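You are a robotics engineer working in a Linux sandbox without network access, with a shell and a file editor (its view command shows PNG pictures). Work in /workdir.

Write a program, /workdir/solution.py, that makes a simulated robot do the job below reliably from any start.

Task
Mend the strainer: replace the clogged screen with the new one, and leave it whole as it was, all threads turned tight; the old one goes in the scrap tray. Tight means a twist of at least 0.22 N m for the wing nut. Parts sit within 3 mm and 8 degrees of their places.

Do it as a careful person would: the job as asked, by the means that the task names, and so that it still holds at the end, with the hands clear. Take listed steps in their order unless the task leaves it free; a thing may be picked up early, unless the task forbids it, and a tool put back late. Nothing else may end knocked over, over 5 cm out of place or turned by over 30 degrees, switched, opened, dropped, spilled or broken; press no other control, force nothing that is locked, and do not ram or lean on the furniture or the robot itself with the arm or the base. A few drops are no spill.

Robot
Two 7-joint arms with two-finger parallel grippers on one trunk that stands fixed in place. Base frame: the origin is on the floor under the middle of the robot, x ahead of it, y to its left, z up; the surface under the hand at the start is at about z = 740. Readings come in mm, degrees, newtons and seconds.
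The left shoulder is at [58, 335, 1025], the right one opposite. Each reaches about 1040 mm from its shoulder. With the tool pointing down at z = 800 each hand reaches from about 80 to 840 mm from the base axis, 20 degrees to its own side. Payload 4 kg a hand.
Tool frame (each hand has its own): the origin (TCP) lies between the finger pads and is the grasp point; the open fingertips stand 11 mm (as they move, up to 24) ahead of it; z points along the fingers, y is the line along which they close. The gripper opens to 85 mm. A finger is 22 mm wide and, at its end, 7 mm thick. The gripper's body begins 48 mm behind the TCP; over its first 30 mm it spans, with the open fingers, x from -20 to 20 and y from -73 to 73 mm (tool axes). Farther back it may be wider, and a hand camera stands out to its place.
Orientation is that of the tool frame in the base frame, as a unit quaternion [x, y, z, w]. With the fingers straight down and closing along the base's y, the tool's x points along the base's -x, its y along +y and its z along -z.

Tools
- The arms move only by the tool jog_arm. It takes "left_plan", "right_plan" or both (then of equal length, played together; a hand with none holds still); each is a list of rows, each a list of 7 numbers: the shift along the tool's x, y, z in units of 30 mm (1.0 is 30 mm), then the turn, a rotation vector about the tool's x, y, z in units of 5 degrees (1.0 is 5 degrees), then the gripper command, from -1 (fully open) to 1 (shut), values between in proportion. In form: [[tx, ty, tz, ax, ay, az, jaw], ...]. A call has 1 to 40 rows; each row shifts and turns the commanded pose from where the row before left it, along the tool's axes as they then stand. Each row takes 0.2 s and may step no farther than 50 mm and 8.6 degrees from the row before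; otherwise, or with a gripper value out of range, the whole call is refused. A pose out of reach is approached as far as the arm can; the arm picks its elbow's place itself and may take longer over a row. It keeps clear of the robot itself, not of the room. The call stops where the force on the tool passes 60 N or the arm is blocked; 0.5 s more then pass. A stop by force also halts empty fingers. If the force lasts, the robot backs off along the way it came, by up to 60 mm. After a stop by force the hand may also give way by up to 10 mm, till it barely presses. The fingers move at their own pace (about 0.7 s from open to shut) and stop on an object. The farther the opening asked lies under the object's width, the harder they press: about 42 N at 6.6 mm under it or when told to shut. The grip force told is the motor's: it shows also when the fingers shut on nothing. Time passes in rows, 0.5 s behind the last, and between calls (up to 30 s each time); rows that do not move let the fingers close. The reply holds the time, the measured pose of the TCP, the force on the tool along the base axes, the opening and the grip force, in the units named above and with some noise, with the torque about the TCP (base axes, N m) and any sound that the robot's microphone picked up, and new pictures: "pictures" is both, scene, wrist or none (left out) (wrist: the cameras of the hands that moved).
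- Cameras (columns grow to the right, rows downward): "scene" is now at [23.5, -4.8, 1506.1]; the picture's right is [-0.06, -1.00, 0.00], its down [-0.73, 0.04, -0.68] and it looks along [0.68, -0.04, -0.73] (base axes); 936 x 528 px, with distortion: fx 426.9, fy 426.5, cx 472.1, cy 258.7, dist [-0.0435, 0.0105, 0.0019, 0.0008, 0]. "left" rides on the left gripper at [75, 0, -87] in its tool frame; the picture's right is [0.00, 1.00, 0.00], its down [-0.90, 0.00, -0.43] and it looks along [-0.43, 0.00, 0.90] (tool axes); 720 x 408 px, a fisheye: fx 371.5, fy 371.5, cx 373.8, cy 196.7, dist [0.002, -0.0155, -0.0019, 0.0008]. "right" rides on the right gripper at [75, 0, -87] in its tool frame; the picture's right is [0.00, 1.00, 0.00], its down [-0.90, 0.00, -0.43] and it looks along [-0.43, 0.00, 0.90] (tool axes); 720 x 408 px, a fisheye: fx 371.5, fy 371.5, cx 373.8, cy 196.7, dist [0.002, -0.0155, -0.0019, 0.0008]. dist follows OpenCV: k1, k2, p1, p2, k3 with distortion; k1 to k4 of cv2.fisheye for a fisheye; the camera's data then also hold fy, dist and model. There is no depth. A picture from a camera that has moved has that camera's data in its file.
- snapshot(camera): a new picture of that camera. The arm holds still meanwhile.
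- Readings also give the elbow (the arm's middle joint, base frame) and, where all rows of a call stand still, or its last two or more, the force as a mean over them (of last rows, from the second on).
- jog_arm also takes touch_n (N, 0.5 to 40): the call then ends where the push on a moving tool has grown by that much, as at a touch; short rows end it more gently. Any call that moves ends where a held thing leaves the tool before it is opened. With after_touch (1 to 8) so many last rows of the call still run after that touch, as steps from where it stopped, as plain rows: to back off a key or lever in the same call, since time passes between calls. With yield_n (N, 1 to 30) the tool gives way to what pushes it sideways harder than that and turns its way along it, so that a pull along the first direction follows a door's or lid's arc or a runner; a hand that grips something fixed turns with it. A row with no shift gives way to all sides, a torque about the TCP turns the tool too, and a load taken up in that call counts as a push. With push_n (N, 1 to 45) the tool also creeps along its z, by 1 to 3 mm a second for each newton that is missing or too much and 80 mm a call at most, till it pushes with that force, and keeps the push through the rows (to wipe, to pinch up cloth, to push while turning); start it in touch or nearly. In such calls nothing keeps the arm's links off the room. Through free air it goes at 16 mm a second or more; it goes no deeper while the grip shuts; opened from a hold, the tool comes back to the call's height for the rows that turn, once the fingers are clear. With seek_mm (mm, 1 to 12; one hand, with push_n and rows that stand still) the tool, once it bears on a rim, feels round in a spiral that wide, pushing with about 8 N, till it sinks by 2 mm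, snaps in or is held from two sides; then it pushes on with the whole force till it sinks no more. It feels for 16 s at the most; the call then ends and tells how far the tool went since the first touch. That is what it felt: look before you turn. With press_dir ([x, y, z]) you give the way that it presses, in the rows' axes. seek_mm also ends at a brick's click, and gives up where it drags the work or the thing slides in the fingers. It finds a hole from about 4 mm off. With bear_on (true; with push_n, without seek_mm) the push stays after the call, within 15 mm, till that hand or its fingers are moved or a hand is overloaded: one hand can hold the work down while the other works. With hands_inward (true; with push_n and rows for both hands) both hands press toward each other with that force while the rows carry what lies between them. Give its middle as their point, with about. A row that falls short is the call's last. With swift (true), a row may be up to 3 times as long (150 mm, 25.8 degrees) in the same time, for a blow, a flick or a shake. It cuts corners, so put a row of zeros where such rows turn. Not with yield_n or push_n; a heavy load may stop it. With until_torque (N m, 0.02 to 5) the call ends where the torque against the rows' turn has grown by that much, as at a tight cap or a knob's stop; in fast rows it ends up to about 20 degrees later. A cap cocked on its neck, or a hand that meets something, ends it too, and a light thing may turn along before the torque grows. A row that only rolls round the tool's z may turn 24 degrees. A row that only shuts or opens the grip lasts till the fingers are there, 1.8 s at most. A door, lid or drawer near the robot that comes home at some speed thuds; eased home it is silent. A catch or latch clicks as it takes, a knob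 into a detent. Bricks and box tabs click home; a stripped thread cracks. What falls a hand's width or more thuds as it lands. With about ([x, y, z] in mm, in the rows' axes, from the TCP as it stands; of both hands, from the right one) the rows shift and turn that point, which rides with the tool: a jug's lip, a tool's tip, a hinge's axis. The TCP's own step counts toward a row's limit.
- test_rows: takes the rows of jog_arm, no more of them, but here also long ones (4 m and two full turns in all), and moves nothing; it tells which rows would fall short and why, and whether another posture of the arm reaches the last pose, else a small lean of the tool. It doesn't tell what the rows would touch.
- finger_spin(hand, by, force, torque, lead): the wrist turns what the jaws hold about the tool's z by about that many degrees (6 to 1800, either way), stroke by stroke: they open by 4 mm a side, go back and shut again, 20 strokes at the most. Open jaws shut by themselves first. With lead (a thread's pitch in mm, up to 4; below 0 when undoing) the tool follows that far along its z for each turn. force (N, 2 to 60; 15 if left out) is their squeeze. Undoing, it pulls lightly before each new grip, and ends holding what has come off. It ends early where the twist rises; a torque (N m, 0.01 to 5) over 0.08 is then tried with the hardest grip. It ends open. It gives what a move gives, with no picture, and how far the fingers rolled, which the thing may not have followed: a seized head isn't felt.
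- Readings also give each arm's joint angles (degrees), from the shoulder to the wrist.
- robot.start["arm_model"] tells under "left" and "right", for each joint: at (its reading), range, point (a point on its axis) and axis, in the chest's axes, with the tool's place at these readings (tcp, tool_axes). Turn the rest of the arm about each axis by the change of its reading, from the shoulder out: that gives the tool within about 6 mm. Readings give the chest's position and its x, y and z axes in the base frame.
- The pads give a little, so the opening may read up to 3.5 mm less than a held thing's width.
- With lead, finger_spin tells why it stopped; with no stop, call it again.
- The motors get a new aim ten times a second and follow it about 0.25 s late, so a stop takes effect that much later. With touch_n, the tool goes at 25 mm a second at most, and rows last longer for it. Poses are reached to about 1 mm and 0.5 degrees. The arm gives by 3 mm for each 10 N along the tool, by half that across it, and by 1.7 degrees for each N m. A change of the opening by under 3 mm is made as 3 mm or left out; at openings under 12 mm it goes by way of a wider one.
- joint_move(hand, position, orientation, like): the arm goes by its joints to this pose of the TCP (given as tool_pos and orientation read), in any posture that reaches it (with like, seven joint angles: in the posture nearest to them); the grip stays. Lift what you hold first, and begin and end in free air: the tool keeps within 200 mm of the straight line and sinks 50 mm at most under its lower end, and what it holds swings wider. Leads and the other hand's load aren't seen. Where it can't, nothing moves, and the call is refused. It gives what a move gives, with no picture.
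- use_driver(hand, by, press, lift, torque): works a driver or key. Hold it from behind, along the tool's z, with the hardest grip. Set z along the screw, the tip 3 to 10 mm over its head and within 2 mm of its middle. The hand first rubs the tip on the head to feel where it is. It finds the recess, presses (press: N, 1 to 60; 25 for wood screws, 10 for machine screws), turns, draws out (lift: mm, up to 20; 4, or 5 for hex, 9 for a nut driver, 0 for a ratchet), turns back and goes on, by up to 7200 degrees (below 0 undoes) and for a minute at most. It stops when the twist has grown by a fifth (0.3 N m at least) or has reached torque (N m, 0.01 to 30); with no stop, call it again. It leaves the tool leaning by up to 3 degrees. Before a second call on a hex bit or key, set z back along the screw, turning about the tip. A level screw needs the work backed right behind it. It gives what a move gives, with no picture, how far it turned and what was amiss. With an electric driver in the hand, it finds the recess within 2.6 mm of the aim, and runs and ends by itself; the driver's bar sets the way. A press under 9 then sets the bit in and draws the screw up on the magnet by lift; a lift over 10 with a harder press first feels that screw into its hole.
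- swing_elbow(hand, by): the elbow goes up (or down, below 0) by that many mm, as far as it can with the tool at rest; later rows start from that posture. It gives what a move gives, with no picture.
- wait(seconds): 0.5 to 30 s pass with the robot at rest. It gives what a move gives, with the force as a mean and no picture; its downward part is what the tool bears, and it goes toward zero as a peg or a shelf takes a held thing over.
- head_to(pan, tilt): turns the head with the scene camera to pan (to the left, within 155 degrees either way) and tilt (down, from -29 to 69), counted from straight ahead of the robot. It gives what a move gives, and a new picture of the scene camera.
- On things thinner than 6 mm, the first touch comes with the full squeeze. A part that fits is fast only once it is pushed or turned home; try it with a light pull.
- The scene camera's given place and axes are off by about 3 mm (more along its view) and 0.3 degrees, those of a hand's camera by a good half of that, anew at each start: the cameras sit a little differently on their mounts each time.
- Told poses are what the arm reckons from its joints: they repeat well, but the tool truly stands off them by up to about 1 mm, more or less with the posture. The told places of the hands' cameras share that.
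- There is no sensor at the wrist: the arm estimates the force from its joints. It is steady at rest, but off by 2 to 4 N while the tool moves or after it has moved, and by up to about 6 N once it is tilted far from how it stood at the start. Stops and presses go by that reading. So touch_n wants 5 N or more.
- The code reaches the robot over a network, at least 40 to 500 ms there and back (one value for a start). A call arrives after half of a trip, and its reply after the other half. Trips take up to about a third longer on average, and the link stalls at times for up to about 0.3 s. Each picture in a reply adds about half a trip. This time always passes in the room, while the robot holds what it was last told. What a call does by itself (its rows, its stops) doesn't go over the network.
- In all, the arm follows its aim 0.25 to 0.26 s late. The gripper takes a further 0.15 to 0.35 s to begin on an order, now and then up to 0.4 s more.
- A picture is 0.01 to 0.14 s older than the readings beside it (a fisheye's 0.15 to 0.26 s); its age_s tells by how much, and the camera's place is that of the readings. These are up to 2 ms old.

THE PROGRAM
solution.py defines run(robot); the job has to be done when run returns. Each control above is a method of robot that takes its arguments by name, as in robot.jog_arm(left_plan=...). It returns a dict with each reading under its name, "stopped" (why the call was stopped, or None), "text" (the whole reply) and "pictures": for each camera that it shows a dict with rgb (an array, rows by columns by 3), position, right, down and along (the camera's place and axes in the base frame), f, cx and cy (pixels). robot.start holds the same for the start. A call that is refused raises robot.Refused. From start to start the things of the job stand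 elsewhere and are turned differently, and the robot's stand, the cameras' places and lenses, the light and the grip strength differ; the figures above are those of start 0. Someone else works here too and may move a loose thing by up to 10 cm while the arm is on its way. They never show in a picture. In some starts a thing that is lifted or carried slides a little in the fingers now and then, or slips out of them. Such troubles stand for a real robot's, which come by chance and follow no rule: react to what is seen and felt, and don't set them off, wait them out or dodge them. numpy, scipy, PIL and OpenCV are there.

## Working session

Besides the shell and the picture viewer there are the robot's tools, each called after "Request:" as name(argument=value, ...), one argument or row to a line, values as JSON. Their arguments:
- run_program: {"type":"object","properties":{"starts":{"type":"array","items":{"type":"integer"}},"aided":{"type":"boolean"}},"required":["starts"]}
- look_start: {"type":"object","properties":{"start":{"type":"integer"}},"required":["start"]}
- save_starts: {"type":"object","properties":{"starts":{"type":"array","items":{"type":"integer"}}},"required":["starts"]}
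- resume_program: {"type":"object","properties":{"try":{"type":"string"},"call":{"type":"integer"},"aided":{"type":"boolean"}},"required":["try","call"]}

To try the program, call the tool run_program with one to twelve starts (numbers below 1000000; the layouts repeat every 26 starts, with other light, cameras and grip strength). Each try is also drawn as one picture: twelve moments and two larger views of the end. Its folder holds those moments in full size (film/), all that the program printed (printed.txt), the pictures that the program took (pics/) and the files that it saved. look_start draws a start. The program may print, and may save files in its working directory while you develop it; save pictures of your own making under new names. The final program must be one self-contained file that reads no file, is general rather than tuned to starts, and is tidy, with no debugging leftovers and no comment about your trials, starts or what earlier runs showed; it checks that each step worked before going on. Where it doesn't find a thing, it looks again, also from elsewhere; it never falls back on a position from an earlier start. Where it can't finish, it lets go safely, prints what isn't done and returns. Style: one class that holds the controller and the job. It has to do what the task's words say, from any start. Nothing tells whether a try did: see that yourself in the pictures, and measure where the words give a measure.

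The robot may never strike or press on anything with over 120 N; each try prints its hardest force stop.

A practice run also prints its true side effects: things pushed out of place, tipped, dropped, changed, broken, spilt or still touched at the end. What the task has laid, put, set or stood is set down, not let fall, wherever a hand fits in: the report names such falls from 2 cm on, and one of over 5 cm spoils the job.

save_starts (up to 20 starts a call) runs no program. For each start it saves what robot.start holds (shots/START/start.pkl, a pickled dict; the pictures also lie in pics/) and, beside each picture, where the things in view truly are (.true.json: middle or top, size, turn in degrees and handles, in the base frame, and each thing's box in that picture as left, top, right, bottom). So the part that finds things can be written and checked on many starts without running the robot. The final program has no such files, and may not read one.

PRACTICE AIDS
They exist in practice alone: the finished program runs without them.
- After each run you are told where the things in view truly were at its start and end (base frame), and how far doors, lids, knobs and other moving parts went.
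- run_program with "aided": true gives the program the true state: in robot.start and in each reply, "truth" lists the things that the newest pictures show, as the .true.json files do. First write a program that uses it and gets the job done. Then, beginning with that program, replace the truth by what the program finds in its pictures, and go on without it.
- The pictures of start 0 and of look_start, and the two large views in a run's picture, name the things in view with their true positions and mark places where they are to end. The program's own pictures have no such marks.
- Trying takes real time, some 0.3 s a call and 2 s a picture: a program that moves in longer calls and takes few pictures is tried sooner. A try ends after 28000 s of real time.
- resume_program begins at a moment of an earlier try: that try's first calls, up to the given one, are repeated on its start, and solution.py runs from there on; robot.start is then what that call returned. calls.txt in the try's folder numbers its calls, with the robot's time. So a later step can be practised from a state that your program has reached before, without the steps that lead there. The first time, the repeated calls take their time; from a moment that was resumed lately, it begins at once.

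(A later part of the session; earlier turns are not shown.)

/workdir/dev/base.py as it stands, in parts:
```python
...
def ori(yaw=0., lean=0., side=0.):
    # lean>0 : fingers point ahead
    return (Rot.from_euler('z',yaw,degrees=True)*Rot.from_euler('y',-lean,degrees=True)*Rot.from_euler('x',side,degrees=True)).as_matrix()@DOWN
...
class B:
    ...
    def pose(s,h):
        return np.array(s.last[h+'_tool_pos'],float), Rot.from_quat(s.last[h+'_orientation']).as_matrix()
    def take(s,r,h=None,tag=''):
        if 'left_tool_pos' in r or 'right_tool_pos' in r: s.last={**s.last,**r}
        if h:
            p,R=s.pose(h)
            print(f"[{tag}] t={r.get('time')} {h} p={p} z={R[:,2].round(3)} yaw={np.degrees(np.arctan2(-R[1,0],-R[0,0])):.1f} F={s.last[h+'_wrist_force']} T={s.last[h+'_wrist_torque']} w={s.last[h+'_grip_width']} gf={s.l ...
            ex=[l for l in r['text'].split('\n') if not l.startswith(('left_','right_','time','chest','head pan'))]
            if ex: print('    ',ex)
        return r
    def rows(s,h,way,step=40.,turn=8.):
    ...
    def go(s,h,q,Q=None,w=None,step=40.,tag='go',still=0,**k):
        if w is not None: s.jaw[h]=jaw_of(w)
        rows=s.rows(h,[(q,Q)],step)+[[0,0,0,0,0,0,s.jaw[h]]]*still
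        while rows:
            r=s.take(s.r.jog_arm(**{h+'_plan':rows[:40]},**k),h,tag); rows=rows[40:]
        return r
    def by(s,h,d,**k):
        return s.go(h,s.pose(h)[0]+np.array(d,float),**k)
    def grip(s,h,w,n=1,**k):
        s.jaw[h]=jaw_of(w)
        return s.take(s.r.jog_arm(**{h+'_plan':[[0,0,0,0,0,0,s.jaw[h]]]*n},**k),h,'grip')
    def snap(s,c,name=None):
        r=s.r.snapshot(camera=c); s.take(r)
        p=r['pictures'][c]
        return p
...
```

Request:
run_program(
  starts=[0],
  aided=true,
)

```text
start 0: the program ran to its end; ended at 22 s after 17 calls; force stops 0; side effects: none; picture: runs/004_start0/film.png
truly, at the start (base frame, mm): new screen middle [575.0, 32.0, 783.0], turned 59.0 degrees; strainer housing middle [680.0, 40.0, 847.0], turned -90.0 degrees; wing nut middle [680.0, 102.0, 914.0], turned -90.0 degrees; wing nut middle [680.0, -22.0, 914.0], turned -90.0 degrees; scrap tray top [730.0, -220.0, 744.0], turned -90.0 degrees
truly, at the end (base frame, mm): new screen middle [575.0, 32.0, 783.0], turned 59.0 degrees; strainer housing middle [680.0, 40.0, 847.0], turned -90.0 degrees; wing nut middle [680.0, 102.0, 914.0], turned -90.0 degrees; wing nut middle [680.0, -22.0, 914.0], turned -90.0 degrees; scrap tray top [730.0, -220.0, 744.0], turned -90.0 degrees; scrap tray middle [730.0, -220.0, 757.0], turned -90.0 degrees; leaflet middle [972.0, -155.0, 873.0], turned -90.0 degrees
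] w=85.3 gf=0.0 J=[3.0, 53.4, -33.3, 54.2, 48.7, 50.0, 140.0] stop=None
     ["right joints allow a turn about the tool's z of: [360.0, -40.0]"]
[go] t=8.4 right p=[ 836.2 -279.6  964.9] z=[ 0.57  0.   -0.82] yaw=-0.3 F=[0.3, -2.6, -0.6] T=[0.23, -0.06, 0.25] w=85.3 gf=0.0 J=[-11.0, 50.9, -36.7, 61.5, 46.3, 44.0, 148.8] stop=None
     ["right joints allow a turn about the tool's z of: [360.0, -30.0]"]
[go] t=11.8 right p=[ 419.6 -251.7 1129.4] z=[ 0.  0. -1.] yaw=-0.0 F=[0.6, -2.5, -1.2] T=[0.31, 0.01, 0.04] w=85.3 gf=0.0 J=[-31.5, 13.1, -55.8, 82.2, 10.8, 90.1, 156.4] stop=None
     ["right joints allow a turn about the tool's z of: [340.0, -60.0]"]
[go] t=14.7 left p=[595.   39.8 995.6] z=[ 0.34  0.01 -0.94] yaw=0.2 F=[0.0, 1.2, -1.1] T=[-0.15, -0.01, -0.04] w=85.3 gf=0.1 J=[12.3, 37.2, -39.8, 75.4, 41.1, 64.3, 121.6] stop=None
     ["left joints allow a turn about the tool's z of: [60.0, -360.0]"]
[go] t=16.5 left p=[575.6  40.9 931.1] z=[ 0.64 -0.01 -0.77] yaw=-0.3 F=[-2.8, -1.1, -0.4] T=[0.22, -0.27, 0.34] w=85.3 gf=0.0 J=[32.6, 30.3, -13.3, 105.5, 71.9, 33.6, 79.2] stop=None
     ["left joints allow a turn about the tool's z of: [100.0, -360.0]"]
[go] t=19.4 left p=[678.6 101.4 970.2] z=[ 0.    0.01 -1.  ] yaw=0.1 F=[-0.7, 0.3, -1.1] T=[0.01, -0.01, -0.1] w=85.3 gf=0.1 J=[11.0, 59.4, -42.4, 31.2, 36.1, 96.1, 148.4] stop=None
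     ["left joints allow a turn about the tool's z of: [30.0, -340.0]"]
[go] t=21.4 left p=[575.2  32.8 900.1] z=[-0.   -0.01 -1.  ] yaw=0.1 F=[-1.8, -0.6, -0.4] T=[0.17, -0.24, 0.07] w=85.3 gf=0.0 J=[11.0, 52.5, -43.5, 64.0, 34.0, 75.3, 129.3] stop=None
     ["left joints allow a turn about the tool's z of: [50.0, -350.0]"]
time: 21.4
left_tool_pos: [575.2, 32.8, 900.1]
left_orientation: [-0.001, 1.0, -0.003, -0.001]
left_wrist_force: [-1.8, -0.6, -0.4]
left_wrist_torque: [0.17, -0.24, 0.07]
left_grip_width: 85.3
left_gripper_force: 0.0
left_joint angles: [11.0, 52.5, -43.5, 64.0, 34.0, 75.3, 129.3]
left_elbow: [386.0, 274.0, 1284.9]
right_tool_pos: [419.9, -251.1, 1129.5]
right_orientation: [-0.001, 1.0, 0.002, 0.0]
right_wrist_force: [-1.0, -2.7, -0.3]
right_wrist_torque: [0.38, -0.2, 0.1]
right_grip_width: 85.3
right_gripper_force: 0.1
right_joint angles: [-31.1, 13.4, -55.8, 81.9, 10.9, 90.4, 156.3]
right_elbow: [134.9, -385.1, 1435.0]
left joints allow a turn about the tool's z of: [50.0, -350.0]
chest position: [-0.1, 0.2, 1024.8]
chest axes: [[1.0, 0.0, 0.0], [0.0, 1.0, 0.0], [0.0, 0.0, 1.0]]
head pan, tilt: [-3.5, 47.0]
```

```bash
cd /workdir; ls -R runs/004_start0 | head -60; cat runs/004_start0/calls.txt; head -12 runs/004_start0/printed.txt
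```

```text
runs/004_start0:
calls.txt
film
film.png
pics
printed.txt
solution.py

runs/004_start0/film:
00_0s.png
01_0s.png
02_6s.png
03_6s.png
04_12s.png
05_12s.png
06_12s.png
07_12s.png
08_19s.png
09_19s.png
10_22s.png
11_22s.png

runs/004_start0/pics:
000_left.json
000_left.png
000_right.json
000_right.png
000_scene.json
000_scene.png
003_right.json
003_right.png
006_right.json
006_right.png
008_right.json
008_right.png
011_scene.json
011_scene.png
013_left.json
013_left.png
015_left.json
015_left.png
018_left.json
018_left.png
020_left.json
020_left.png
1 1.2 s jog_arm
2 4.3 s jog_arm
3 4.5 s snapshot
4 5.9 s jog_arm
5 6.1 s snapshot
6 8.4 s jog_arm
7 8.6 s snapshot
8 11.8 s jog_arm
9 11.9 s snapshot
10 14.7 s jog_arm
11 14.9 s snapshot
12 16.5 s jog_arm
13 16.7 s snapshot
14 19.4 s jog_arm
15 19.6 s snapshot
16 21.4 s jog_arm
17 21.6 s snapshot
[go] t=1.2 left p=[ 399.3  300.5 1160.4] z=[ 0. -0. -1.] yaw=0.0 F=[0.0, 0.0, -1.1] T=[0.05, -0.06, -0.1] w=85.3 gf=0.1 J=[-38.5, 7.1, -49.7, 80.6, 5.2, 94.6, 169.5] stop=None
     ["left joints allow a turn about the tool's z of: [50.0, -350.0]"]
[go] t=4.3 right p=[ 775.  -230.2  959.6] z=[ 0.58 -0.   -0.82] yaw=0.2 F=[0.3, -2.8, -0.6] T=[0.23, -0.12, 0.23] w=85.3 gf=0.0 J=[-7.1, 43.4, -33.2, 76.4, 50.1, 38.4, 135.6] stop=None
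     ["right joints allow a turn about the tool's z of: [360.0, -50.0]"]
[go] t=5.9 right p=[ 836.3 -159.8  965.7] z=[ 0.57 -0.   -0.82] yaw=0.1 F=[-0.1, -2.1, -1.0] T=[0.31, -0.24, 0.23] w=85.3 gf=0.0 J=[3.0, 53.4, -33.3, 54.2, 48.7, 50.0, 140.0] stop=None
     ["right joints allow a turn about the tool's z of: [360.0, -40.0]"]
[go] t=8.4 right p=[ 836.2 -279.6  964.9] z=[ 0.57  0.   -0.82] yaw=-0.3 F=[0.3, -2.6, -0.6] T=[0.23, -0.06, 0.25] w=85.3 gf=0.0 J=[-11.0, 50.9, -36.7, 61.5, 46.3, 44.0, 148.8] stop=None
     ["right joints allow a turn about the tool's z of: [360.0, -30.0]"]
[go] t=11.8 right p=[ 419.6 -251.7 1129.4] z=[ 0.  0. -1.] yaw=-0.0 F=[0.6, -2.5, -1.2] T=[0.31, 0.01, 0.04] w=85.3 gf=0.0 J=[-31.5, 13.1, -55.8, 82.2, 10.8, 90.1, 156.4] stop=None
     ["right joints allow a turn about the tool's z of: [340.0, -60.0]"]
[go] t=14.7 left p=[595.   39.8 995.6] z=[ 0.34  0.01 -0.94] yaw=0.2 F=[0.0, 1.2, -1.1] T=[-0.15, -0.01, -0.04] w=85.3 gf=0.1 J=[12.3, 37.2, -39.8, 75.4, 41.1, 64.3, 121.6] stop=None
     ["left joints allow a turn about the tool's z of: [60.0, -360.0]"]
```

```bash
cd /workdir; cat > dev/mont.py <<'EOF'
import sys, cv2, numpy as np
# usage: mont.py out cols scale [r] [crop=x0,y0,x1,y1] files...
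out=sys.argv[1]; cols=int(sys.argv[2]); sc=float(sys.argv[3]); a=sys.argv[4:]
rot=False; crop=None; gam=1
while a and (a[0]=='r' or a[0].startswith(('crop=','g='))):
    if a[0]=='r': rot=True
    elif a[0].startswith('g='): gam=float(a[0][2:])
    else: crop=[int(v) for v in a[0][5:].split(',')]
    a=a[1:]
ims=[]
for f in a:
    im=cv2.imread(f)
    if crop: im=im[crop[1]:crop[3],crop[0]:crop[2]]
    if rot: im=im[::-1,::-1]
    if gam!=1: im=(255*(im/255.)**gam).astype(np.uint8)
    im=cv2.resize(im,None,fx=sc,fy=sc,interpolation=cv2.INTER_CUBIC if sc>1 else cv2.INTER_AREA)
    cv2.putText(im,'/'.join(f.split('/')[-3::2])[-28:],(4,14),0,0.45,(0,255,0),1)
    ims.append(im)
h=max(i.shape[0] for i in ims); w=max(i.shape[1] for i in ims)
W=np.zeros((h*((len(ims)+cols-1)//cols),w*cols,3),np.uint8)
for k,i in enumerate(ims): W[(k//cols)*h:(k//cols)*h+i.shape[0],(k%cols)*w:(k%cols)*w+i.shape[1]]=i
cv2.imwrite(out,W)
EOF
P=runs/004_start0/pics; python3 dev/mont.py pics/a.png 1 2.2 r $P/006_right.png;  python3 dev/mont.py pics/b.png 2 1.3 r $P/013_left.png $P/015_left.png $P/018_left.png $P/020_left.png
```

```text
(no output)
```

View /workdir/pics/a.png

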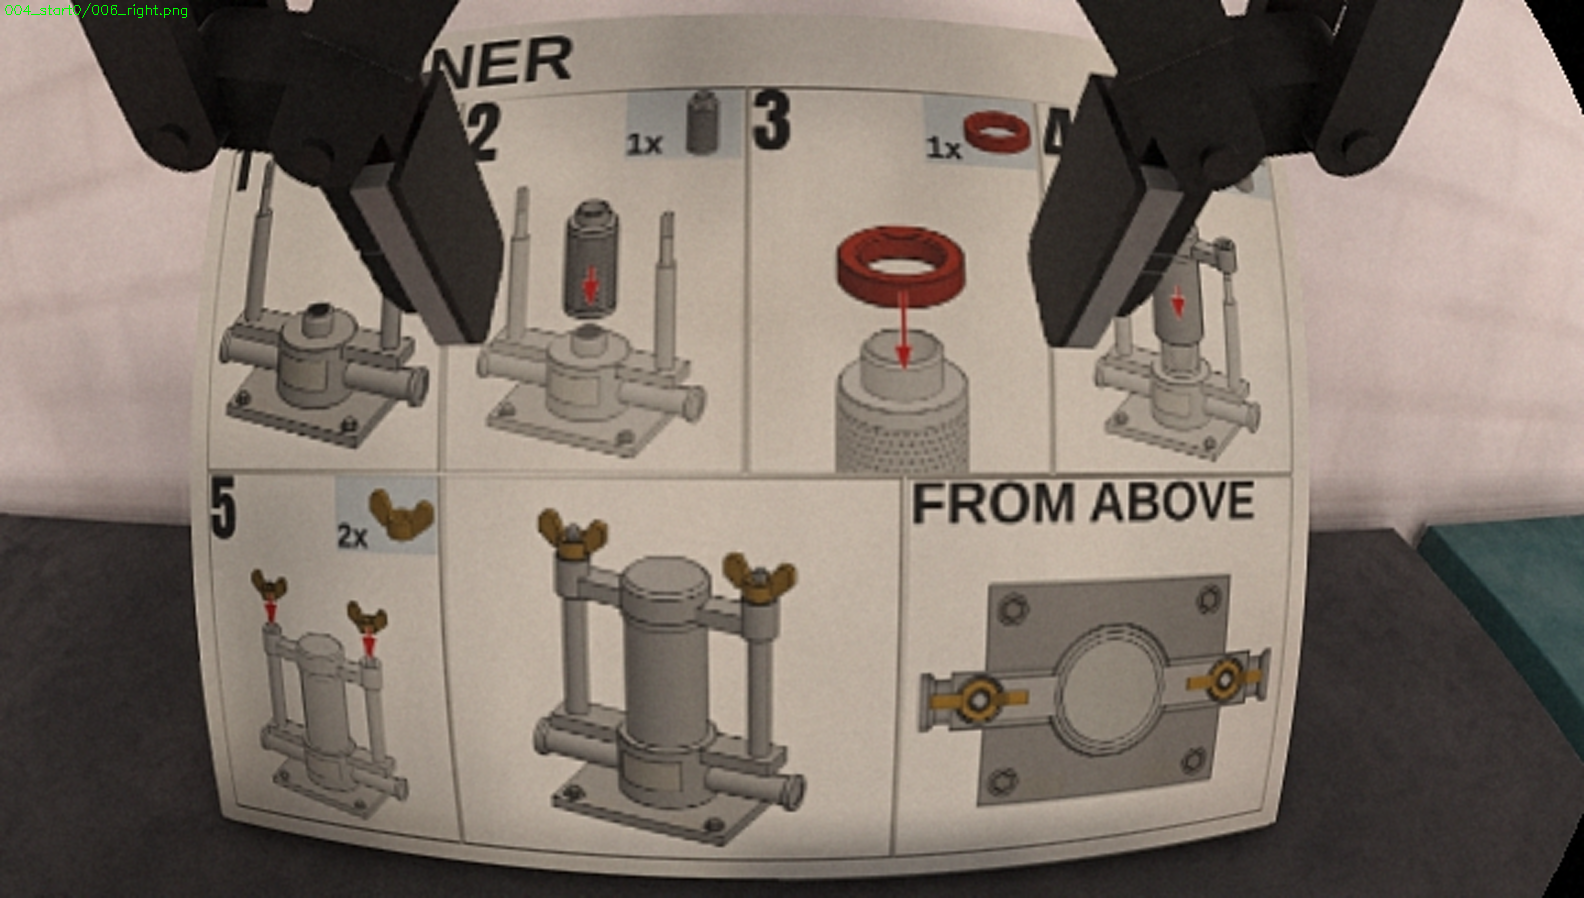

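View /workdir/pics/b.png

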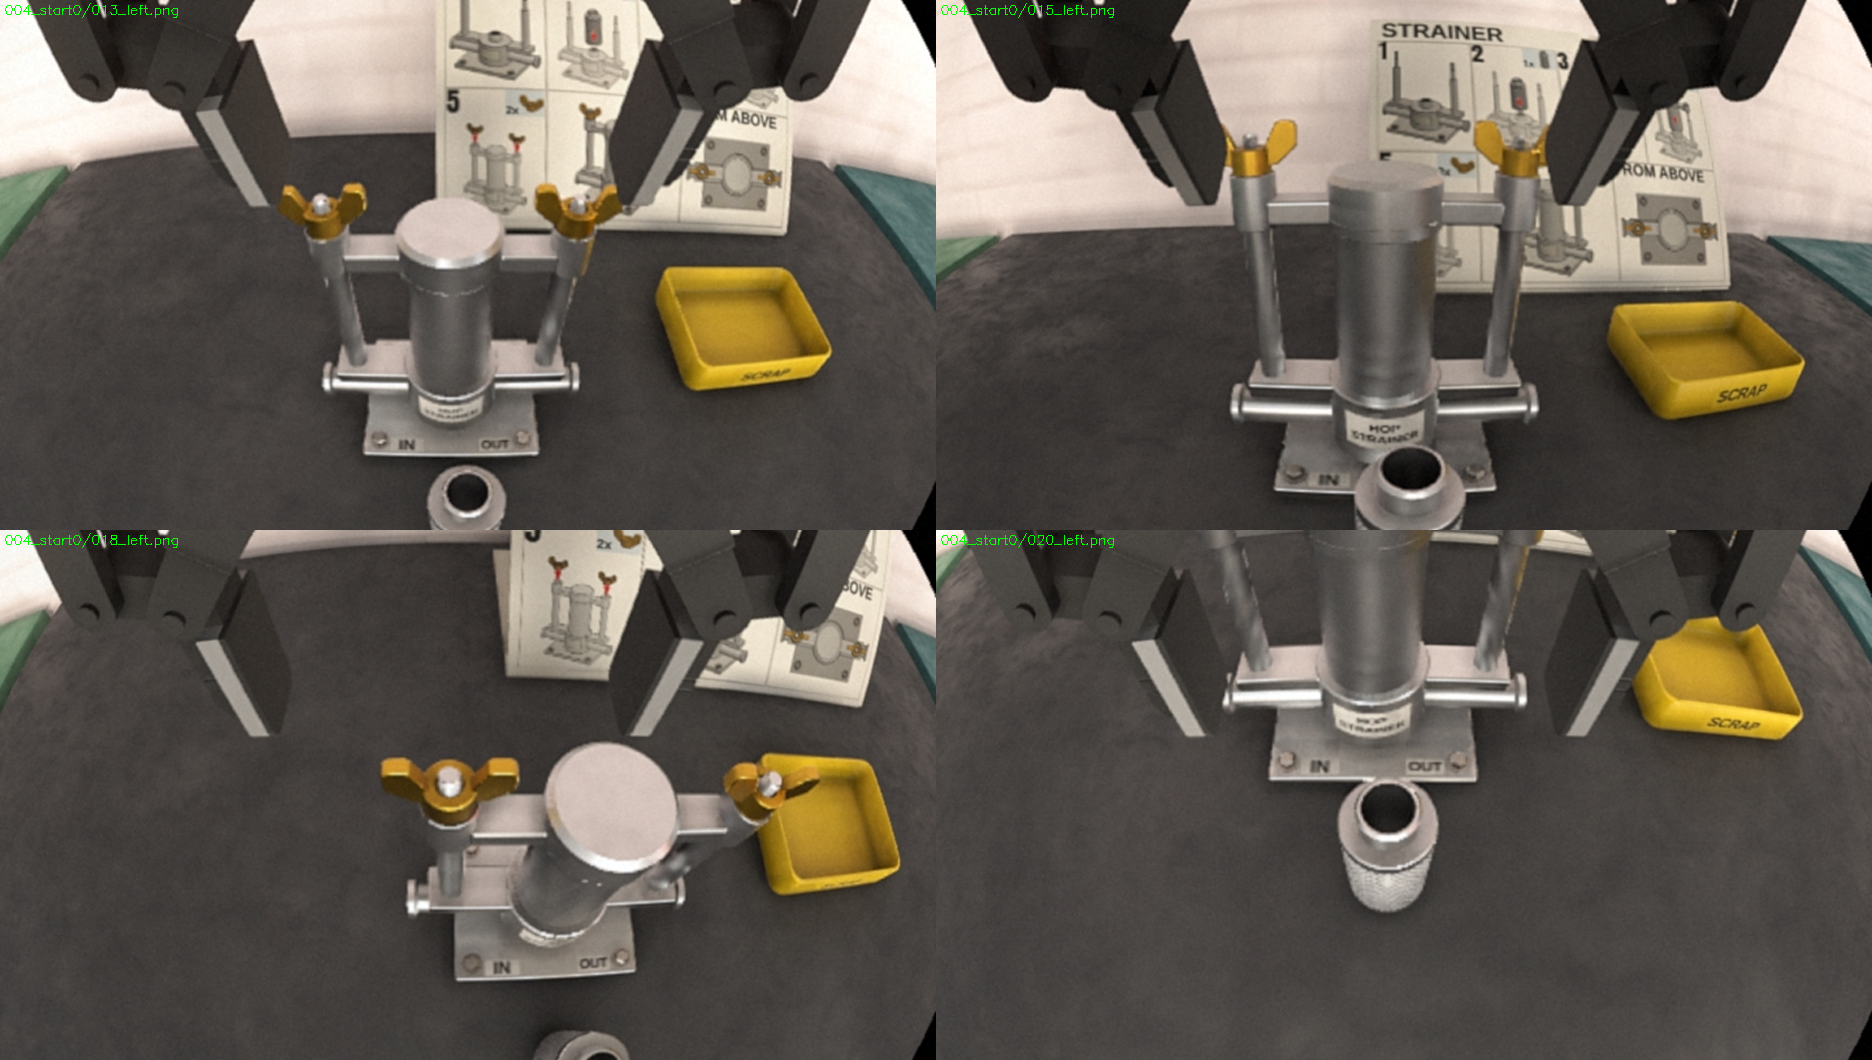

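```bash
cd /workdir; cat >> dev/base.py <<'EOF'
    def spin(s,h,**k):
        return s.take(s.r.finger_spin(hand=h,**k),h,'spin')
    def fine(s,h,q,Q=None,n=3,**k):
        for i in range(n):
            r=s.go(h,q,Q,**k)
            if np.linalg.norm(s.pose(h)[0]-q)<0.3: break
        return r
def truth(r):
    for t in r.get('truth',[]): print('      T',t)
EOF
cat > dev/e2.py <<'EOF'
def run(robot):
    b=B(robot)
    print(robot.start['truth'])
    b.go('right',[420,-300,1130],ori())
    b.go('left',[450,200,950],ori(90))
    for w in (85,54,39,19,0):
        b.go('left',[450,200,775],ori(90),w=w,still=4)
        b.by('left',[0,0,-30],step=2,touch_n=6)
        b.by('left',[0,0,10])
    b.go('left',[450,200,980],ori(90),w=40)
    b.go('left',[630,52,980],ori(90))
    b.fine('left',[630,52,929],ori(90))
    b.snap('left')
    b.grip('left',0)
    b.snap('left')
    r=b.spin('left',by=-180,lead=-1.25,force=40)
    print(r['text'])
    truth(b.r.snapshot(camera='left'))
    r=b.spin('left',by=-360,lead=-1.25,force=40)
    truth(b.r.snapshot(camera='left'))
EOF
cat dev/base.py dev/e2.py > solution.py
```

```text
(no output)
```

Request:
run_program(
  starts=[2],
  aided=true,
)

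```text
start 2: the program ran to its end; ended at 97 s after 29 calls; force stops 0; side effects: none; picture: runs/005_start2/film.png
truly, at the start (base frame, mm): new screen middle [509.0, 27.0, 783.0], turned -159.0 degrees; strainer housing middle [630.0, -10.0, 847.0], turned -90.0 degrees; wing nut middle [630.0, 52.0, 914.0], turned -90.0 degrees; wing nut middle [630.0, -72.0, 914.0], turned -90.0 degrees; scrap tray top [680.0, -270.0, 744.0], turned -90.0 degrees
truly, at the end (base frame, mm): new screen middle [509.0, 27.0, 783.0], turned -159.0 degrees; strainer housing middle [630.0, -10.0, 847.0], turned -90.0 degrees; wing nut middle [630.0, 52.0, 915.0], turned 116.0 degrees; wing nut middle [630.0, -72.0, 914.0], turned -90.0 degrees; scrap tray top [680.0, -270.0, 744.0], turned -90.0 degrees; scrap tray middle [680.0, -270.0, 757.0], turned -90.0 degrees
41.2, 53.2, 41.6, 51.6, -32.4, 84.0, -97.6]
left_elbow: [320.0, 111.9, 1273.0]
right_tool_pos: [420.2, -300.1, 1130.0]
right_orientation: [0.0, 1.0, 0.001, 0.001]
right_wrist_force: [0.3, 0.2, 0.7]
right_mean force: [0.43, 0.17, 0.65]
right_wrist_torque: [0.03, 0.25, 0.06]
right_grip_width: 85.0
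right_gripper_force: 0.1
right_joint angles: [-37.2, 11.0, -51.5, 83.1, 8.6, 89.8, 166.3]
right_elbow: [115.9, -382.1, 1439.2]
chest position: [-0.1, 0.0, 1024.9]
chest axes: [[1.0, 0.0, 0.0], [0.0, 1.0, 0.0], [0.0, 0.0, 1.0]]
head pan, tilt: [-2.9, 49.9]
fingers rolled: -180.0
strokes: 3
      T {'name': 'new screen', 'centre': [509.0, 27.0, 783.0], 'size': [39.0, 39.0, 87.0], 'yaw': -159.0, 'tilt': 0, 'foot_top_z': [740.0, 827.0]}
      T {'name': 'strainer housing', 'centre': [630.0, -10.0, 847.0], 'size': [146.0, 54.0, 110.0], 'yaw': -90.0, 'tilt': 0, 'foot_top_z': [792.0, 903.0]}
      T {'name': 'wing nut', 'centre': [630.0, 52.0, 915.0], 'size': [44.0, 19.0, 24.0], 'yaw': 90.0, 'tilt': 0, 'foot_top_z': [903.0, 927.0]}
      T {'name': 'wing nut', 'centre': [630.0, -72.0, 914.0], 'size': [44.0, 19.0, 24.0], 'yaw': -90.0, 'tilt': 0, 'foot_top_z': [902.0, 926.0]}
      T {'name': 'scrap tray', 'top': [680.0, -270.0, 744.0], 'size': [144.0, 104.0], 'yaw': -90.0}
      T {'name': 'scrap tray', 'centre': [680.0, -270.0, 757.0], 'size': [150.0, 110.0, 35.0], 'yaw': -90.0, 'tilt': 0, 'foot_top_z': [740.0, 775.0]}
[spin] t=96.9 left p=[629.7  52.2 931.7] z=[ 0.01 -0.01 -1.  ] yaw=-91.6 F=[0.4, -0.8, 1.9] T=[0.15, 0.09, -0.14] w=28.7 gf=0.0 J=[37.6, 51.1, 30.6, 51.8, -23.7, 81.2, -102.1] stop=None
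     ['fingers rolled: -360.0', 'strokes: 3']
      T {'name': 'new screen', 'centre': [509.0, 27.0, 783.0], 'size': [39.0, 39.0, 87.0], 'yaw': -159.0, 'tilt': 0, 'foot_top_z': [740.0, 827.0]}
      T {'name': 'strainer housing', 'centre': [630.0, -10.0, 847.0], 'size': [146.0, 54.0, 110.0], 'yaw': -90.0, 'tilt': 0, 'foot_top_z': [792.0, 903.0]}
      T {'name': 'wing nut', 'centre': [630.0, 52.0, 915.0], 'size': [44.0, 19.0, 24.0], 'yaw': 116.0, 'tilt': 0, 'foot_top_z': [903.0, 927.0]}
      T {'name': 'wing nut', 'centre': [630.0, -72.0, 914.0], 'size': [44.0, 19.0, 24.0], 'yaw': -90.0, 'tilt': 0, 'foot_top_z': [902.0, 926.0]}
      T {'name': 'scrap tray', 'top': [680.0, -270.0, 744.0], 'size': [144.0, 104.0], 'yaw': -90.0}
      T {'name': 'scrap tray', 'centre': [680.0, -270.0, 757.0], 'size': [150.0, 110.0, 35.0], 'yaw': -90.0, 'tilt': 0, 'foot_top_z': [740.0, 775.0]}
```

```bash
cd /workdir; grep -v "joints allow" runs/005_start2/printed.txt | cut -c1-260 | head -36; cat runs/005_start2/calls.txt | tail -12; ls runs/005_start2/pics/*left.png;  python3 dev/mont.py pics/b.png 2 1.3 r $(ls runs/005_start2/pics/*left.png | tail -4)
```

```text
[{'name': 'new screen', 'centre': [509.0, 27.0, 783.0], 'size': [39.0, 39.0, 87.0], 'yaw': -159.0, 'tilt': 0, 'foot_top_z': [740.0, 827.0]}, {'name': 'strainer housing', 'centre': [630.0, -10.0, 847.0], 'size': [146.0, 54.0, 110.0], 'yaw': -90.0, 'tilt': 0, 'f
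[go] t=1.2 right p=[ 420.3 -300.5 1129.7] z=[ 0.  0. -1.] yaw=0.1 F=[0.9, -0.1, 0.6] T=[0.0, 0.31, 0.11] w=85.0 gf=0.1 J=[-37.3, 11.1, -51.5, 83.1, 8.5, 89.8, 166.4] stop=None
[go] t=4.3 left p=[449.8 200.5 950.6] z=[-0.  0. -1.] yaw=89.9 F=[0.4, 0.5, 1.1] T=[0.0, 0.08, 0.12] w=85.0 gf=0.1 J=[27.0, 19.6, 11.8, 101.5, -4.5, 59.5, 76.5] stop=None
[go] t=6.7 left p=[449.9 199.9 775. ] z=[ 0.  0. -1.] yaw=90.0 F=[0.8, -0.3, 1.3] T=[-0.05, 0.0, 0.04] w=85.0 gf=0.0 J=[25.0, 37.6, 9.4, 113.3, -11.3, 29.8, 82.3] stop=None
[go] t=10.5 left p=[450.2 199.4 751.1] z=[ 0.  0. -1.] yaw=90.0 F=[-0.2, 0.2, 2.6] T=[0.04, -0.06, 0.08] w=85.0 gf=0.3 J=[24.1, 40.8, 8.1, 113.7, -11.7, 26.3, 82.6] stop=stopped in row 15 (left hand): the force on the tool changed by as much as was asked; the 
[go] t=11.4 left p=[450.  199.5 760.6] z=[ 0.  0. -1.] yaw=90.0 F=[-0.3, 1.6, 1.2] T=[-0.04, -0.12, 0.06] w=85.0 gf=0.1 J=[24.3, 39.5, 8.4, 113.7, -11.3, 27.6, 82.3] stop=None
[go] t=13.1 left p=[449.8 199.6 775.2] z=[ 0.  0. -1.] yaw=90.0 F=[0.8, 0.7, 1.4] T=[-0.12, 0.19, 0.14] w=54.2 gf=0.1 J=[24.7, 37.5, 8.9, 113.3, -10.7, 29.8, 81.7] stop=None
[go] t=15.6 left p=[450.3 199.8 760.1] z=[ 0.  0. -1.] yaw=90.0 F=[0.2, 0.1, 3.0] T=[0.15, 0.01, 0.0] w=54.2 gf=0.0 J=[24.0, 39.5, 8.1, 113.5, -10.9, 27.6, 82.0] stop=stopped in row 9 (left hand): the force on the tool changed by as much as was asked; the comm
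[go] t=16.5 left p=[449.8 199.9 770.4] z=[ 0.  0. -1.] yaw=90.0 F=[0.2, 1.1, 1.3] T=[-0.2, 0.07, 0.06] w=54.2 gf=0.1 J=[24.3, 38.1, 8.5, 113.5, -10.5, 29.0, 81.6] stop=None
[go] t=18.1 left p=[450.5 200.2 774.8] z=[ 0.  0. -1.] yaw=90.0 F=[-1.4, 0.9, 2.2] T=[0.03, -0.14, 0.17] w=39.2 gf=0.0 J=[24.4, 37.6, 8.6, 113.3, -10.3, 29.7, 81.5] stop=None
[go] t=20.7 left p=[450.8 200.5 762.7] z=[ 0.  0. -1.] yaw=90.0 F=[0.0, -0.1, 2.0] T=[-0.01, 0.13, -0.07] w=39.2 gf=0.0 J=[23.8, 39.2, 7.9, 113.5, -10.5, 27.9, 81.7] stop=stopped in row 9 (left hand): the force on the tool changed by as much as was asked; the 
[go] t=21.6 left p=[450.1 200.3 773.2] z=[-0.  0. -1.] yaw=89.8 F=[1.0, 0.4, 1.4] T=[0.06, 0.12, 0.07] w=39.2 gf=0.0 J=[23.9, 37.9, 8.2, 113.1, -10.0, 29.9, 81.3] stop=None
[go] t=23.3 left p=[450.8 199.8 774.1] z=[-0.   -0.01 -1.  ] yaw=90.5 F=[-0.2, 0.5, 0.9] T=[-0.09, -0.03, -0.07] w=19.2 gf=0.0 J=[23.3, 37.8, 7.8, 112.9, -10.5, 30.1, 81.5] stop=None
[go] t=25.4 left p=[450.2 199.9 764.4] z=[-0.   -0.01 -1.  ] yaw=90.5 F=[-0.1, 0.7, 3.4] T=[0.04, -0.1, 0.24] w=19.2 gf=0.1 J=[23.0, 39.0, 7.3, 113.2, -10.6, 28.5, 81.5] stop=stopped in row 8 (left hand): the force on the tool changed by as much as was asked; 
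[go] t=26.3 left p=[450.1 199.9 774.4] z=[-0.   -0.01 -1.  ] yaw=90.5 F=[-0.5, 0.3, 1.1] T=[-0.09, 0.07, 0.06] w=19.2 gf=0.1 J=[23.2, 37.7, 7.5, 113.1, -10.2, 30.0, 81.2] stop=None
[go] t=28.0 left p=[450.2 200.1 774.8] z=[ 0.01  0.   -1.  ] yaw=90.0 F=[-0.8, 0.4, 0.3] T=[-0.04, -0.1, -0.05] w=0.0 gf=23.7 J=[24.0, 37.5, 8.0, 113.4, -9.7, 29.4, 80.9] stop=None
[go] t=30.2 left p=[451.  200.2 764. ] z=[ 0.  0. -1.] yaw=90.0 F=[1.1, 0.4, 1.2] T=[0.21, 0.28, 0.22] w=0.0 gf=24.0 J=[23.5, 39.0, 7.4, 113.5, -9.8, 27.9, 81.0] stop=stopped in row 8 (left hand): the force on the tool changed by as much as was asked; the comm
[go] t=31.1 left p=[450.1 200.  774.3] z=[ 0.01  0.   -1.  ] yaw=90.0 F=[0.7, 1.6, 0.0] T=[-0.09, -0.1, 0.02] w=0.0 gf=24.5 J=[23.8, 37.6, 7.7, 113.5, -9.4, 29.3, 80.6] stop=None
[go] t=33.1 left p=[450.1 199.8 980.2] z=[ 0. -0. -1.] yaw=89.8 F=[-0.7, -0.2, -0.3] T=[-0.08, -0.16, 0.03] w=39.9 gf=0.1 J=[27.3, 17.6, 12.0, 98.4, -4.0, 64.3, 75.9] stop=None
[go] t=35.0 left p=[629.3  51.9 978.5] z=[-0.01  0.   -1.  ] yaw=90.0 F=[0.7, -0.4, 0.3] T=[0.22, 0.1, -0.04] w=39.9 gf=0.0 J=[29.0, 49.7, 9.4, 42.0, -7.1, 89.0, 67.2] stop=None
[go] t=36.0 left p=[630.7  52.4 928.8] z=[ 0.  0. -1.] yaw=90.1 F=[1.3, 0.3, 2.6] T=[0.07, 0.26, -0.04] w=39.9 gf=0.1 J=[30.0, 50.4, 10.8, 49.8, -8.1, 80.3, 68.2] stop=None
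[go] t=36.9 left p=[630.5  51.1 929. ] z=[ 0.  0. -1.] yaw=90.1 F=[1.2, 1.0, 1.1] T=[-0.08, 0.15, 0.03] w=39.9 gf=0.1 J=[30.1, 50.4, 10.7, 49.8, -8.2, 80.2, 68.1] stop=None
[go] t=37.7 left p=[630.4  51.6 929.1] z=[-0.   -0.01 -1.  ] yaw=90.0 F=[1.0, 0.5, 0.5] T=[0.04, 0.3, -0.01] w=39.9 gf=0.1 J=[29.6, 50.6, 10.4, 49.5, -8.6, 80.6, 68.5] stop=None
[grip] t=39.5 left p=[630.1  51.7 929.3] z=[-0.   -0.01 -1.  ] yaw=90.0 F=[0.6, 0.5, 2.1] T=[0.09, 0.48, -0.04] w=18.9 gf=32.5 J=[29.6, 50.5, 10.4, 49.5, -8.6, 80.6, 68.4] stop=None
[spin] t=58.7 left p=[630.1  52.6 929.8] z=[ 0.01 -0.   -1.  ] yaw=-91.9 F=[0.3, 0.4, 1.8] T=[-0.06, 0.04, 0.12] w=28.7 gf=0.0 J=[41.2, 53.2, 41.6, 51.6, -32.4, 84.0, -97.6] stop=None
     ['fingers rolled: -180.0', 'strokes: 3']
time: 58.7
left_tool_pos: [630.1, 52.6, 929.8]
left_orientation: [0.719, 0.695, 0.002, 0.004]
left_wrist_force: [0.3, 0.4, 1.8]
left_mean force: [0.35, 0.41, 1.78]
left_wrist_torque: [-0.06, 0.04, 0.12]
left_grip_width: 28.7
left_gripper_force: 0.0
left_joint angles: [41.2, 53.2, 41.6, 51.6, -32.4, 84.0, -97.6]
left_elbow: [320.0, 111.9, 1273.0]
18 33.1 s jog_arm
19 35.0 s jog_arm
20 36.0 s jog_arm
21 36.9 s jog_arm
22 37.7 s jog_arm
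23 37.9 s snapshot
24 39.5 s jog_arm
25 39.7 s snapshot
26 58.7 s finger_spin
27 58.8 s snapshot
28 96.9 s finger_spin
29 97.1 s snapshot
runs/005_start2/pics/000_left.png
runs/005_start2/pics/029_left.png
runs/005_start2/pics/031_left.png
runs/005_start2/pics/034_left.png
runs/005_start2/pics/037_left.png
```

View /workdir/pics/b.png

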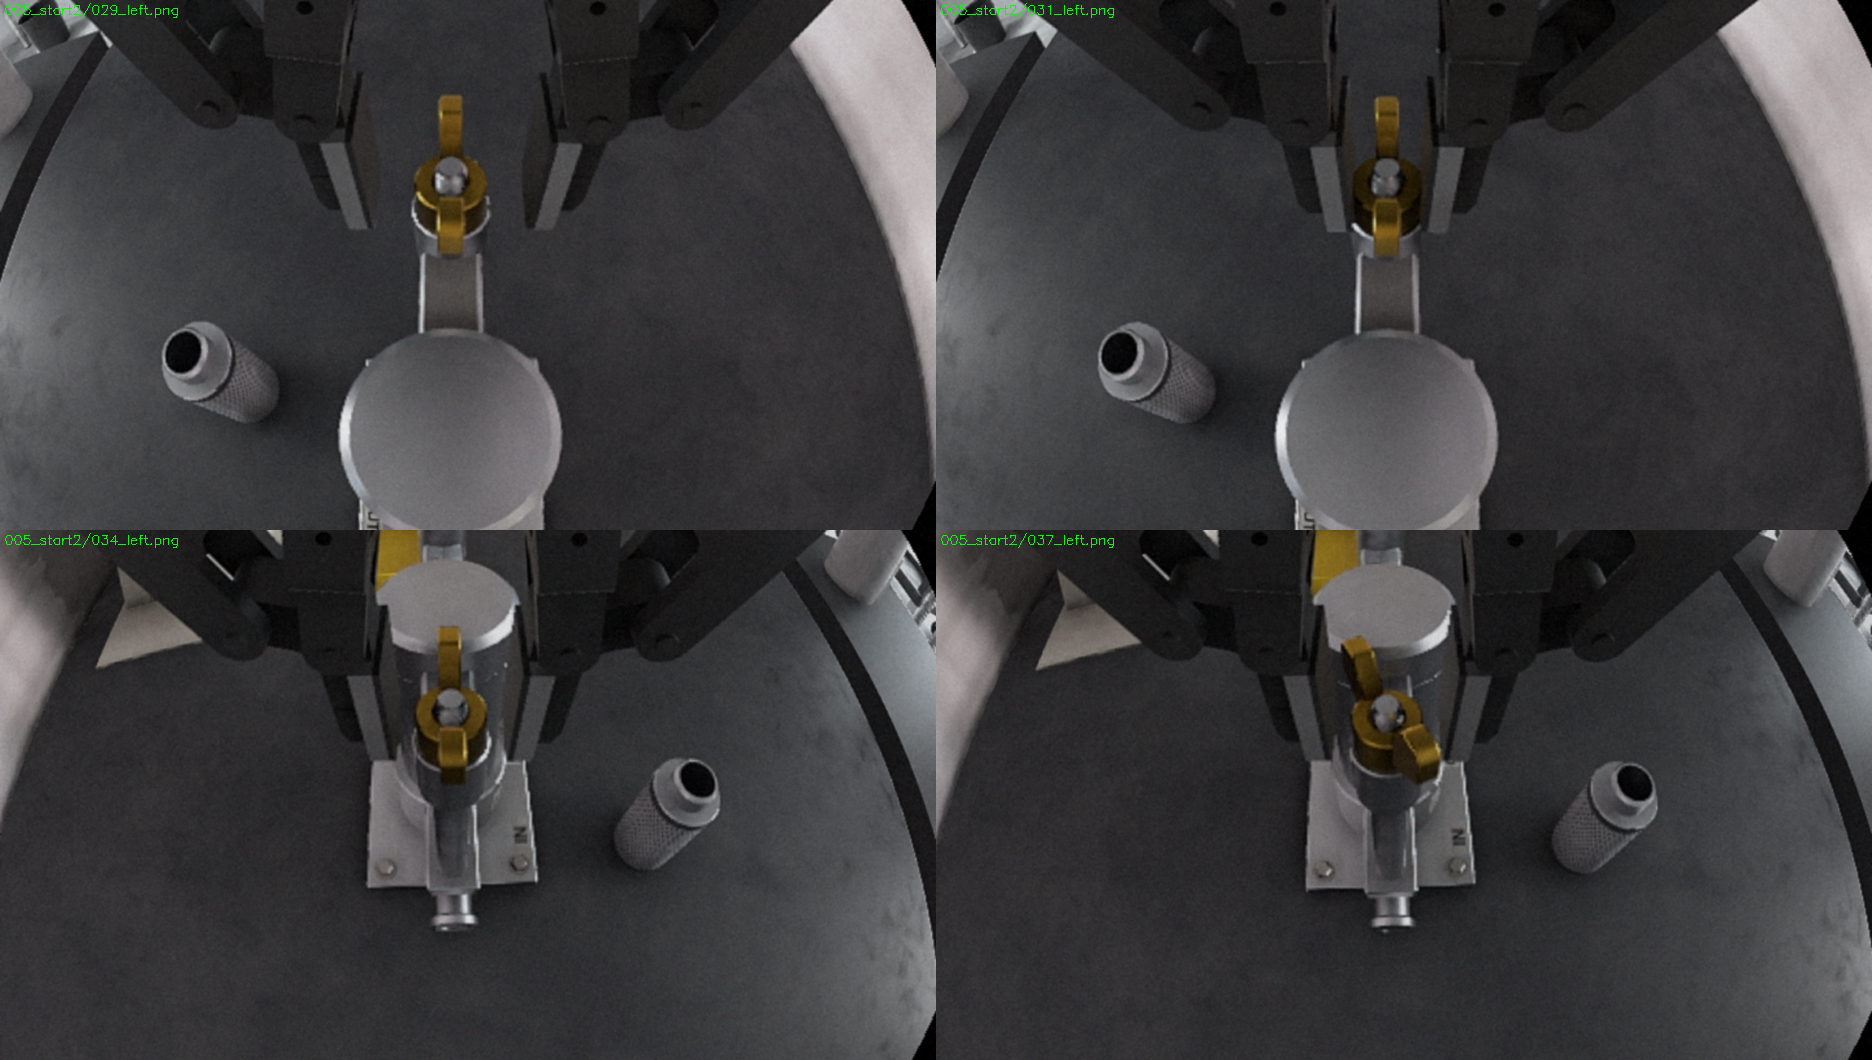

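```bash
cd /workdir; python3 - <<'EOF'
s=open('dev/base.py').read()
s=s.replace("ex=[l for l in r['text'].split('\\n') if not l.startswith(('left_','right_','time','chest','head pan'))]","ex=[l for l in r['text'].split('\\n') if not l.startswith(('left_','right_','time','chest','head pan')) and 'joints allow' not in l]")
s=s.replace("def truth(r):\n    for t in r.get('truth',[]): print('      T',t)","""    def roll(s,h,deg,tag='roll',dz=0,**k):
        n=int(np.ceil(abs(deg)/22.5)); rows=[]
        for i in range(n):
            rows.append([0,0,0,0,0,deg/n/5,s.jaw[h]])
            if dz and i%2==1: rows.append([0,0,-dz/(n//2)/30,0,0,0,s.jaw[h]])
        return s.take(s.r.jog_arm(**{h+'_plan':rows},**k),h,tag)
def truth(r,name=''):
    for t in r.get('truth',[]):
        if name in t['name']: print('      T',t['name'],t.get('centre'),t.get('size'),'yaw',t.get('yaw'),'tilt',t.get('tilt'),t.get('foot_top_z'))""")
s=s.replace("stop={r['stopped']}","{r['stopped'] or ''}")
open('dev/base.py','w').write(s)
EOF
cat > dev/e3.py <<'EOF'
def run(robot):
    b=B(robot); h='left'
    b.go('right',[420,-300,1130],ori())
    b.go(h,[630,52,980],ori(-90),w=54)
    b.fine(h,[630,52,929],ori(-90))
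    for i in range(16):
        b.grip(h,0)
        b.roll(h,-180,dz=0.6)
        z=b.pose(h)[0][2]
        r=b.by(h,[0,0,4],still=3,tag='pull')
        truth(b.r.snapshot(camera=h),'nut')
        if r[h+'_wrist_force'][2]>-4: print('FREE?'); 
        b.by(h,[0,0,-4])
        b.grip(h,54)
        b.roll(h,180)
        b.go(h,[630,52,929],ori(-90))
EOF
cat dev/base.py dev/e3.py > solution.py
```

```text
(no output)
```

Request:
run_program(
  starts=[2],
  aided=true,
)

```text
start 2: the program ran to its end; ended at 229 s after 133 calls; force stops 0; side effects: none; picture: runs/006_start2/film.png
truly, at the start (base frame, mm): new screen middle [509.0, 27.0, 783.0], turned -159.0 degrees; strainer housing middle [630.0, -10.0, 847.0], turned -90.0 degrees; wing nut middle [630.0, 52.0, 914.0], turned -90.0 degrees; wing nut middle [630.0, -72.0, 914.0], turned -90.0 degrees; scrap tray top [680.0, -270.0, 744.0], turned -90.0 degrees
truly, at the end (base frame, mm): new screen middle [509.0, 27.0, 783.0], turned -159.0 degrees; strainer housing middle [630.0, -10.0, 847.0], turned -90.0 degrees; wing nut middle [630.0, 52.0, 914.0], turned -90.0 degrees; wing nut middle [630.0, -72.0, 914.0], turned -90.0 degrees; scrap tray top [680.0, -270.0, 744.0], turned -90.0 degrees; scrap tray middle [680.0, -270.0, 757.0], turned -90.0 degrees
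] yaw -90.0 tilt 0 [902.0, 926.0]
FREE?
[go] t=209.4 left p=[ 552.4   63.1 1010.7] z=[ 0.03 -0.01 -1.  ] yaw=113.5 F=[0.5, 0.4, 1.0] T=[0.09, 0.02, 0.08] w=0.0 gf=25.4 J=[35.5, 34.8, 13.9, 65.0, -8.1, 79.1, 43.7] 
[grip] t=210.8 left p=[ 552.3   63.2 1010.3] z=[ 0.03 -0.01 -1.  ] yaw=113.5 F=[0.5, 0.3, 1.0] T=[0.11, 0.03, 0.09] w=53.5 gf=0.1 J=[35.5, 34.8, 13.9, 65.1, -8.1, 79.1, 43.7] 
[roll] t=214.1 left p=[ 552.2   62.7 1010.5] z=[ 0.03 -0.02 -1.  ] yaw=-66.2 F=[-0.2, 2.1, 0.2] T=[-0.03, 0.1, 0.16] w=53.5 gf=0.1 J=[2.4, 71.6, -113.5, 63.4, 84.1, 117.1, 175.3] 
[go] t=214.9 left p=[ 552.1   62.7 1009.9] z=[ 0.03 -0.02 -1.  ] yaw=-66.6 F=[-0.6, 0.3, 0.3] T=[0.25, 0.09, 0.03] w=53.5 gf=0.1 J=[2.4, 71.5, -113.3, 63.4, 83.9, 117.0, 175.7] 
     ['left hand out of reach, approached as far as the arm can: row 1 (row 1: joint 6, 7 at its end (1 is at the shoulder); short by 37.0 mm and 8.0 degrees)']
[grip] t=216.8 left p=[ 552.1   62.8 1009.9] z=[ 0.03 -0.02 -1.  ] yaw=-66.6 F=[-0.6, 0.2, 0.3] T=[0.25, 0.08, 0.03] w=0.0 gf=23.6 J=[2.4, 71.5, -113.3, 63.4, 83.9, 117.0, 175.7] 
[roll] t=220.7 left p=[ 552.2   62.4 1009.7] z=[ 0.03 -0.01 -1.  ] yaw=113.7 F=[-0.5, 0.4, 1.6] T=[0.13, -0.14, 0.09] w=0.0 gf=23.6 J=[35.5, 34.7, 13.6, 65.2, -7.8, 78.9, 43.3] 
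[pull] t=222.2 left p=[ 552.1   62.7 1013.5] z=[ 0.03 -0.01 -1.  ] yaw=113.5 F=[-0.1, 0.4, -0.3] T=[0.0, 0.07, 0.16] w=0.0 gf=23.7 J=[35.4, 34.6, 13.5, 64.7, -7.7, 79.5, 43.3] 
      T wing nut [630.0, 52.0, 914.0] [44.0, 19.0, 24.0] yaw -90.0 tilt 0 [902.0, 926.0]
      T wing nut [630.0, -72.0, 914.0] [44.0, 19.0, 24.0] yaw -90.0 tilt 0 [902.0, 926.0]
FREE?
[go] t=223.3 left p=[ 552.3   62.4 1009.8] z=[ 0.03 -0.01 -1.  ] yaw=113.5 F=[-0.4, -0.3, 1.2] T=[0.22, 0.0, 0.07] w=0.0 gf=23.9 J=[35.4, 34.8, 13.4, 65.1, -7.7, 78.9, 43.4] 
[grip] t=224.8 left p=[ 552.3   62.4 1009.9] z=[ 0.03 -0.01 -1.  ] yaw=113.5 F=[-0.4, -0.3, 1.1] T=[0.23, 0.03, 0.05] w=54.2 gf=0.0 J=[35.4, 34.8, 13.4, 65.1, -7.7, 78.9, 43.4] 
[roll] t=228.0 left p=[ 552.    62.8 1010.3] z=[ 0.03 -0.02 -1.  ] yaw=-66.5 F=[0.8, 1.0, 0.3] T=[0.04, 0.11, -0.1] w=54.2 gf=0.0 J=[2.4, 71.6, -113.7, 63.7, 84.2, 117.1, 175.4] 
[go] t=228.9 left p=[ 552.1   63.1 1008.7] z=[ 0.03 -0.01 -1.  ] yaw=-66.2 F=[1.4, 0.0, -0.2] T=[0.12, 0.16, 0.05] w=54.2 gf=0.0 J=[2.3, 71.7, -113.4, 63.8, 84.2, 117.0, 175.1] 
     ['left hand out of reach, approached as far as the arm can: row 1 (row 1: joint 6, 7 at its end (1 is at the shoulder); short by 37.0 mm and 8.0 degrees)']
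```

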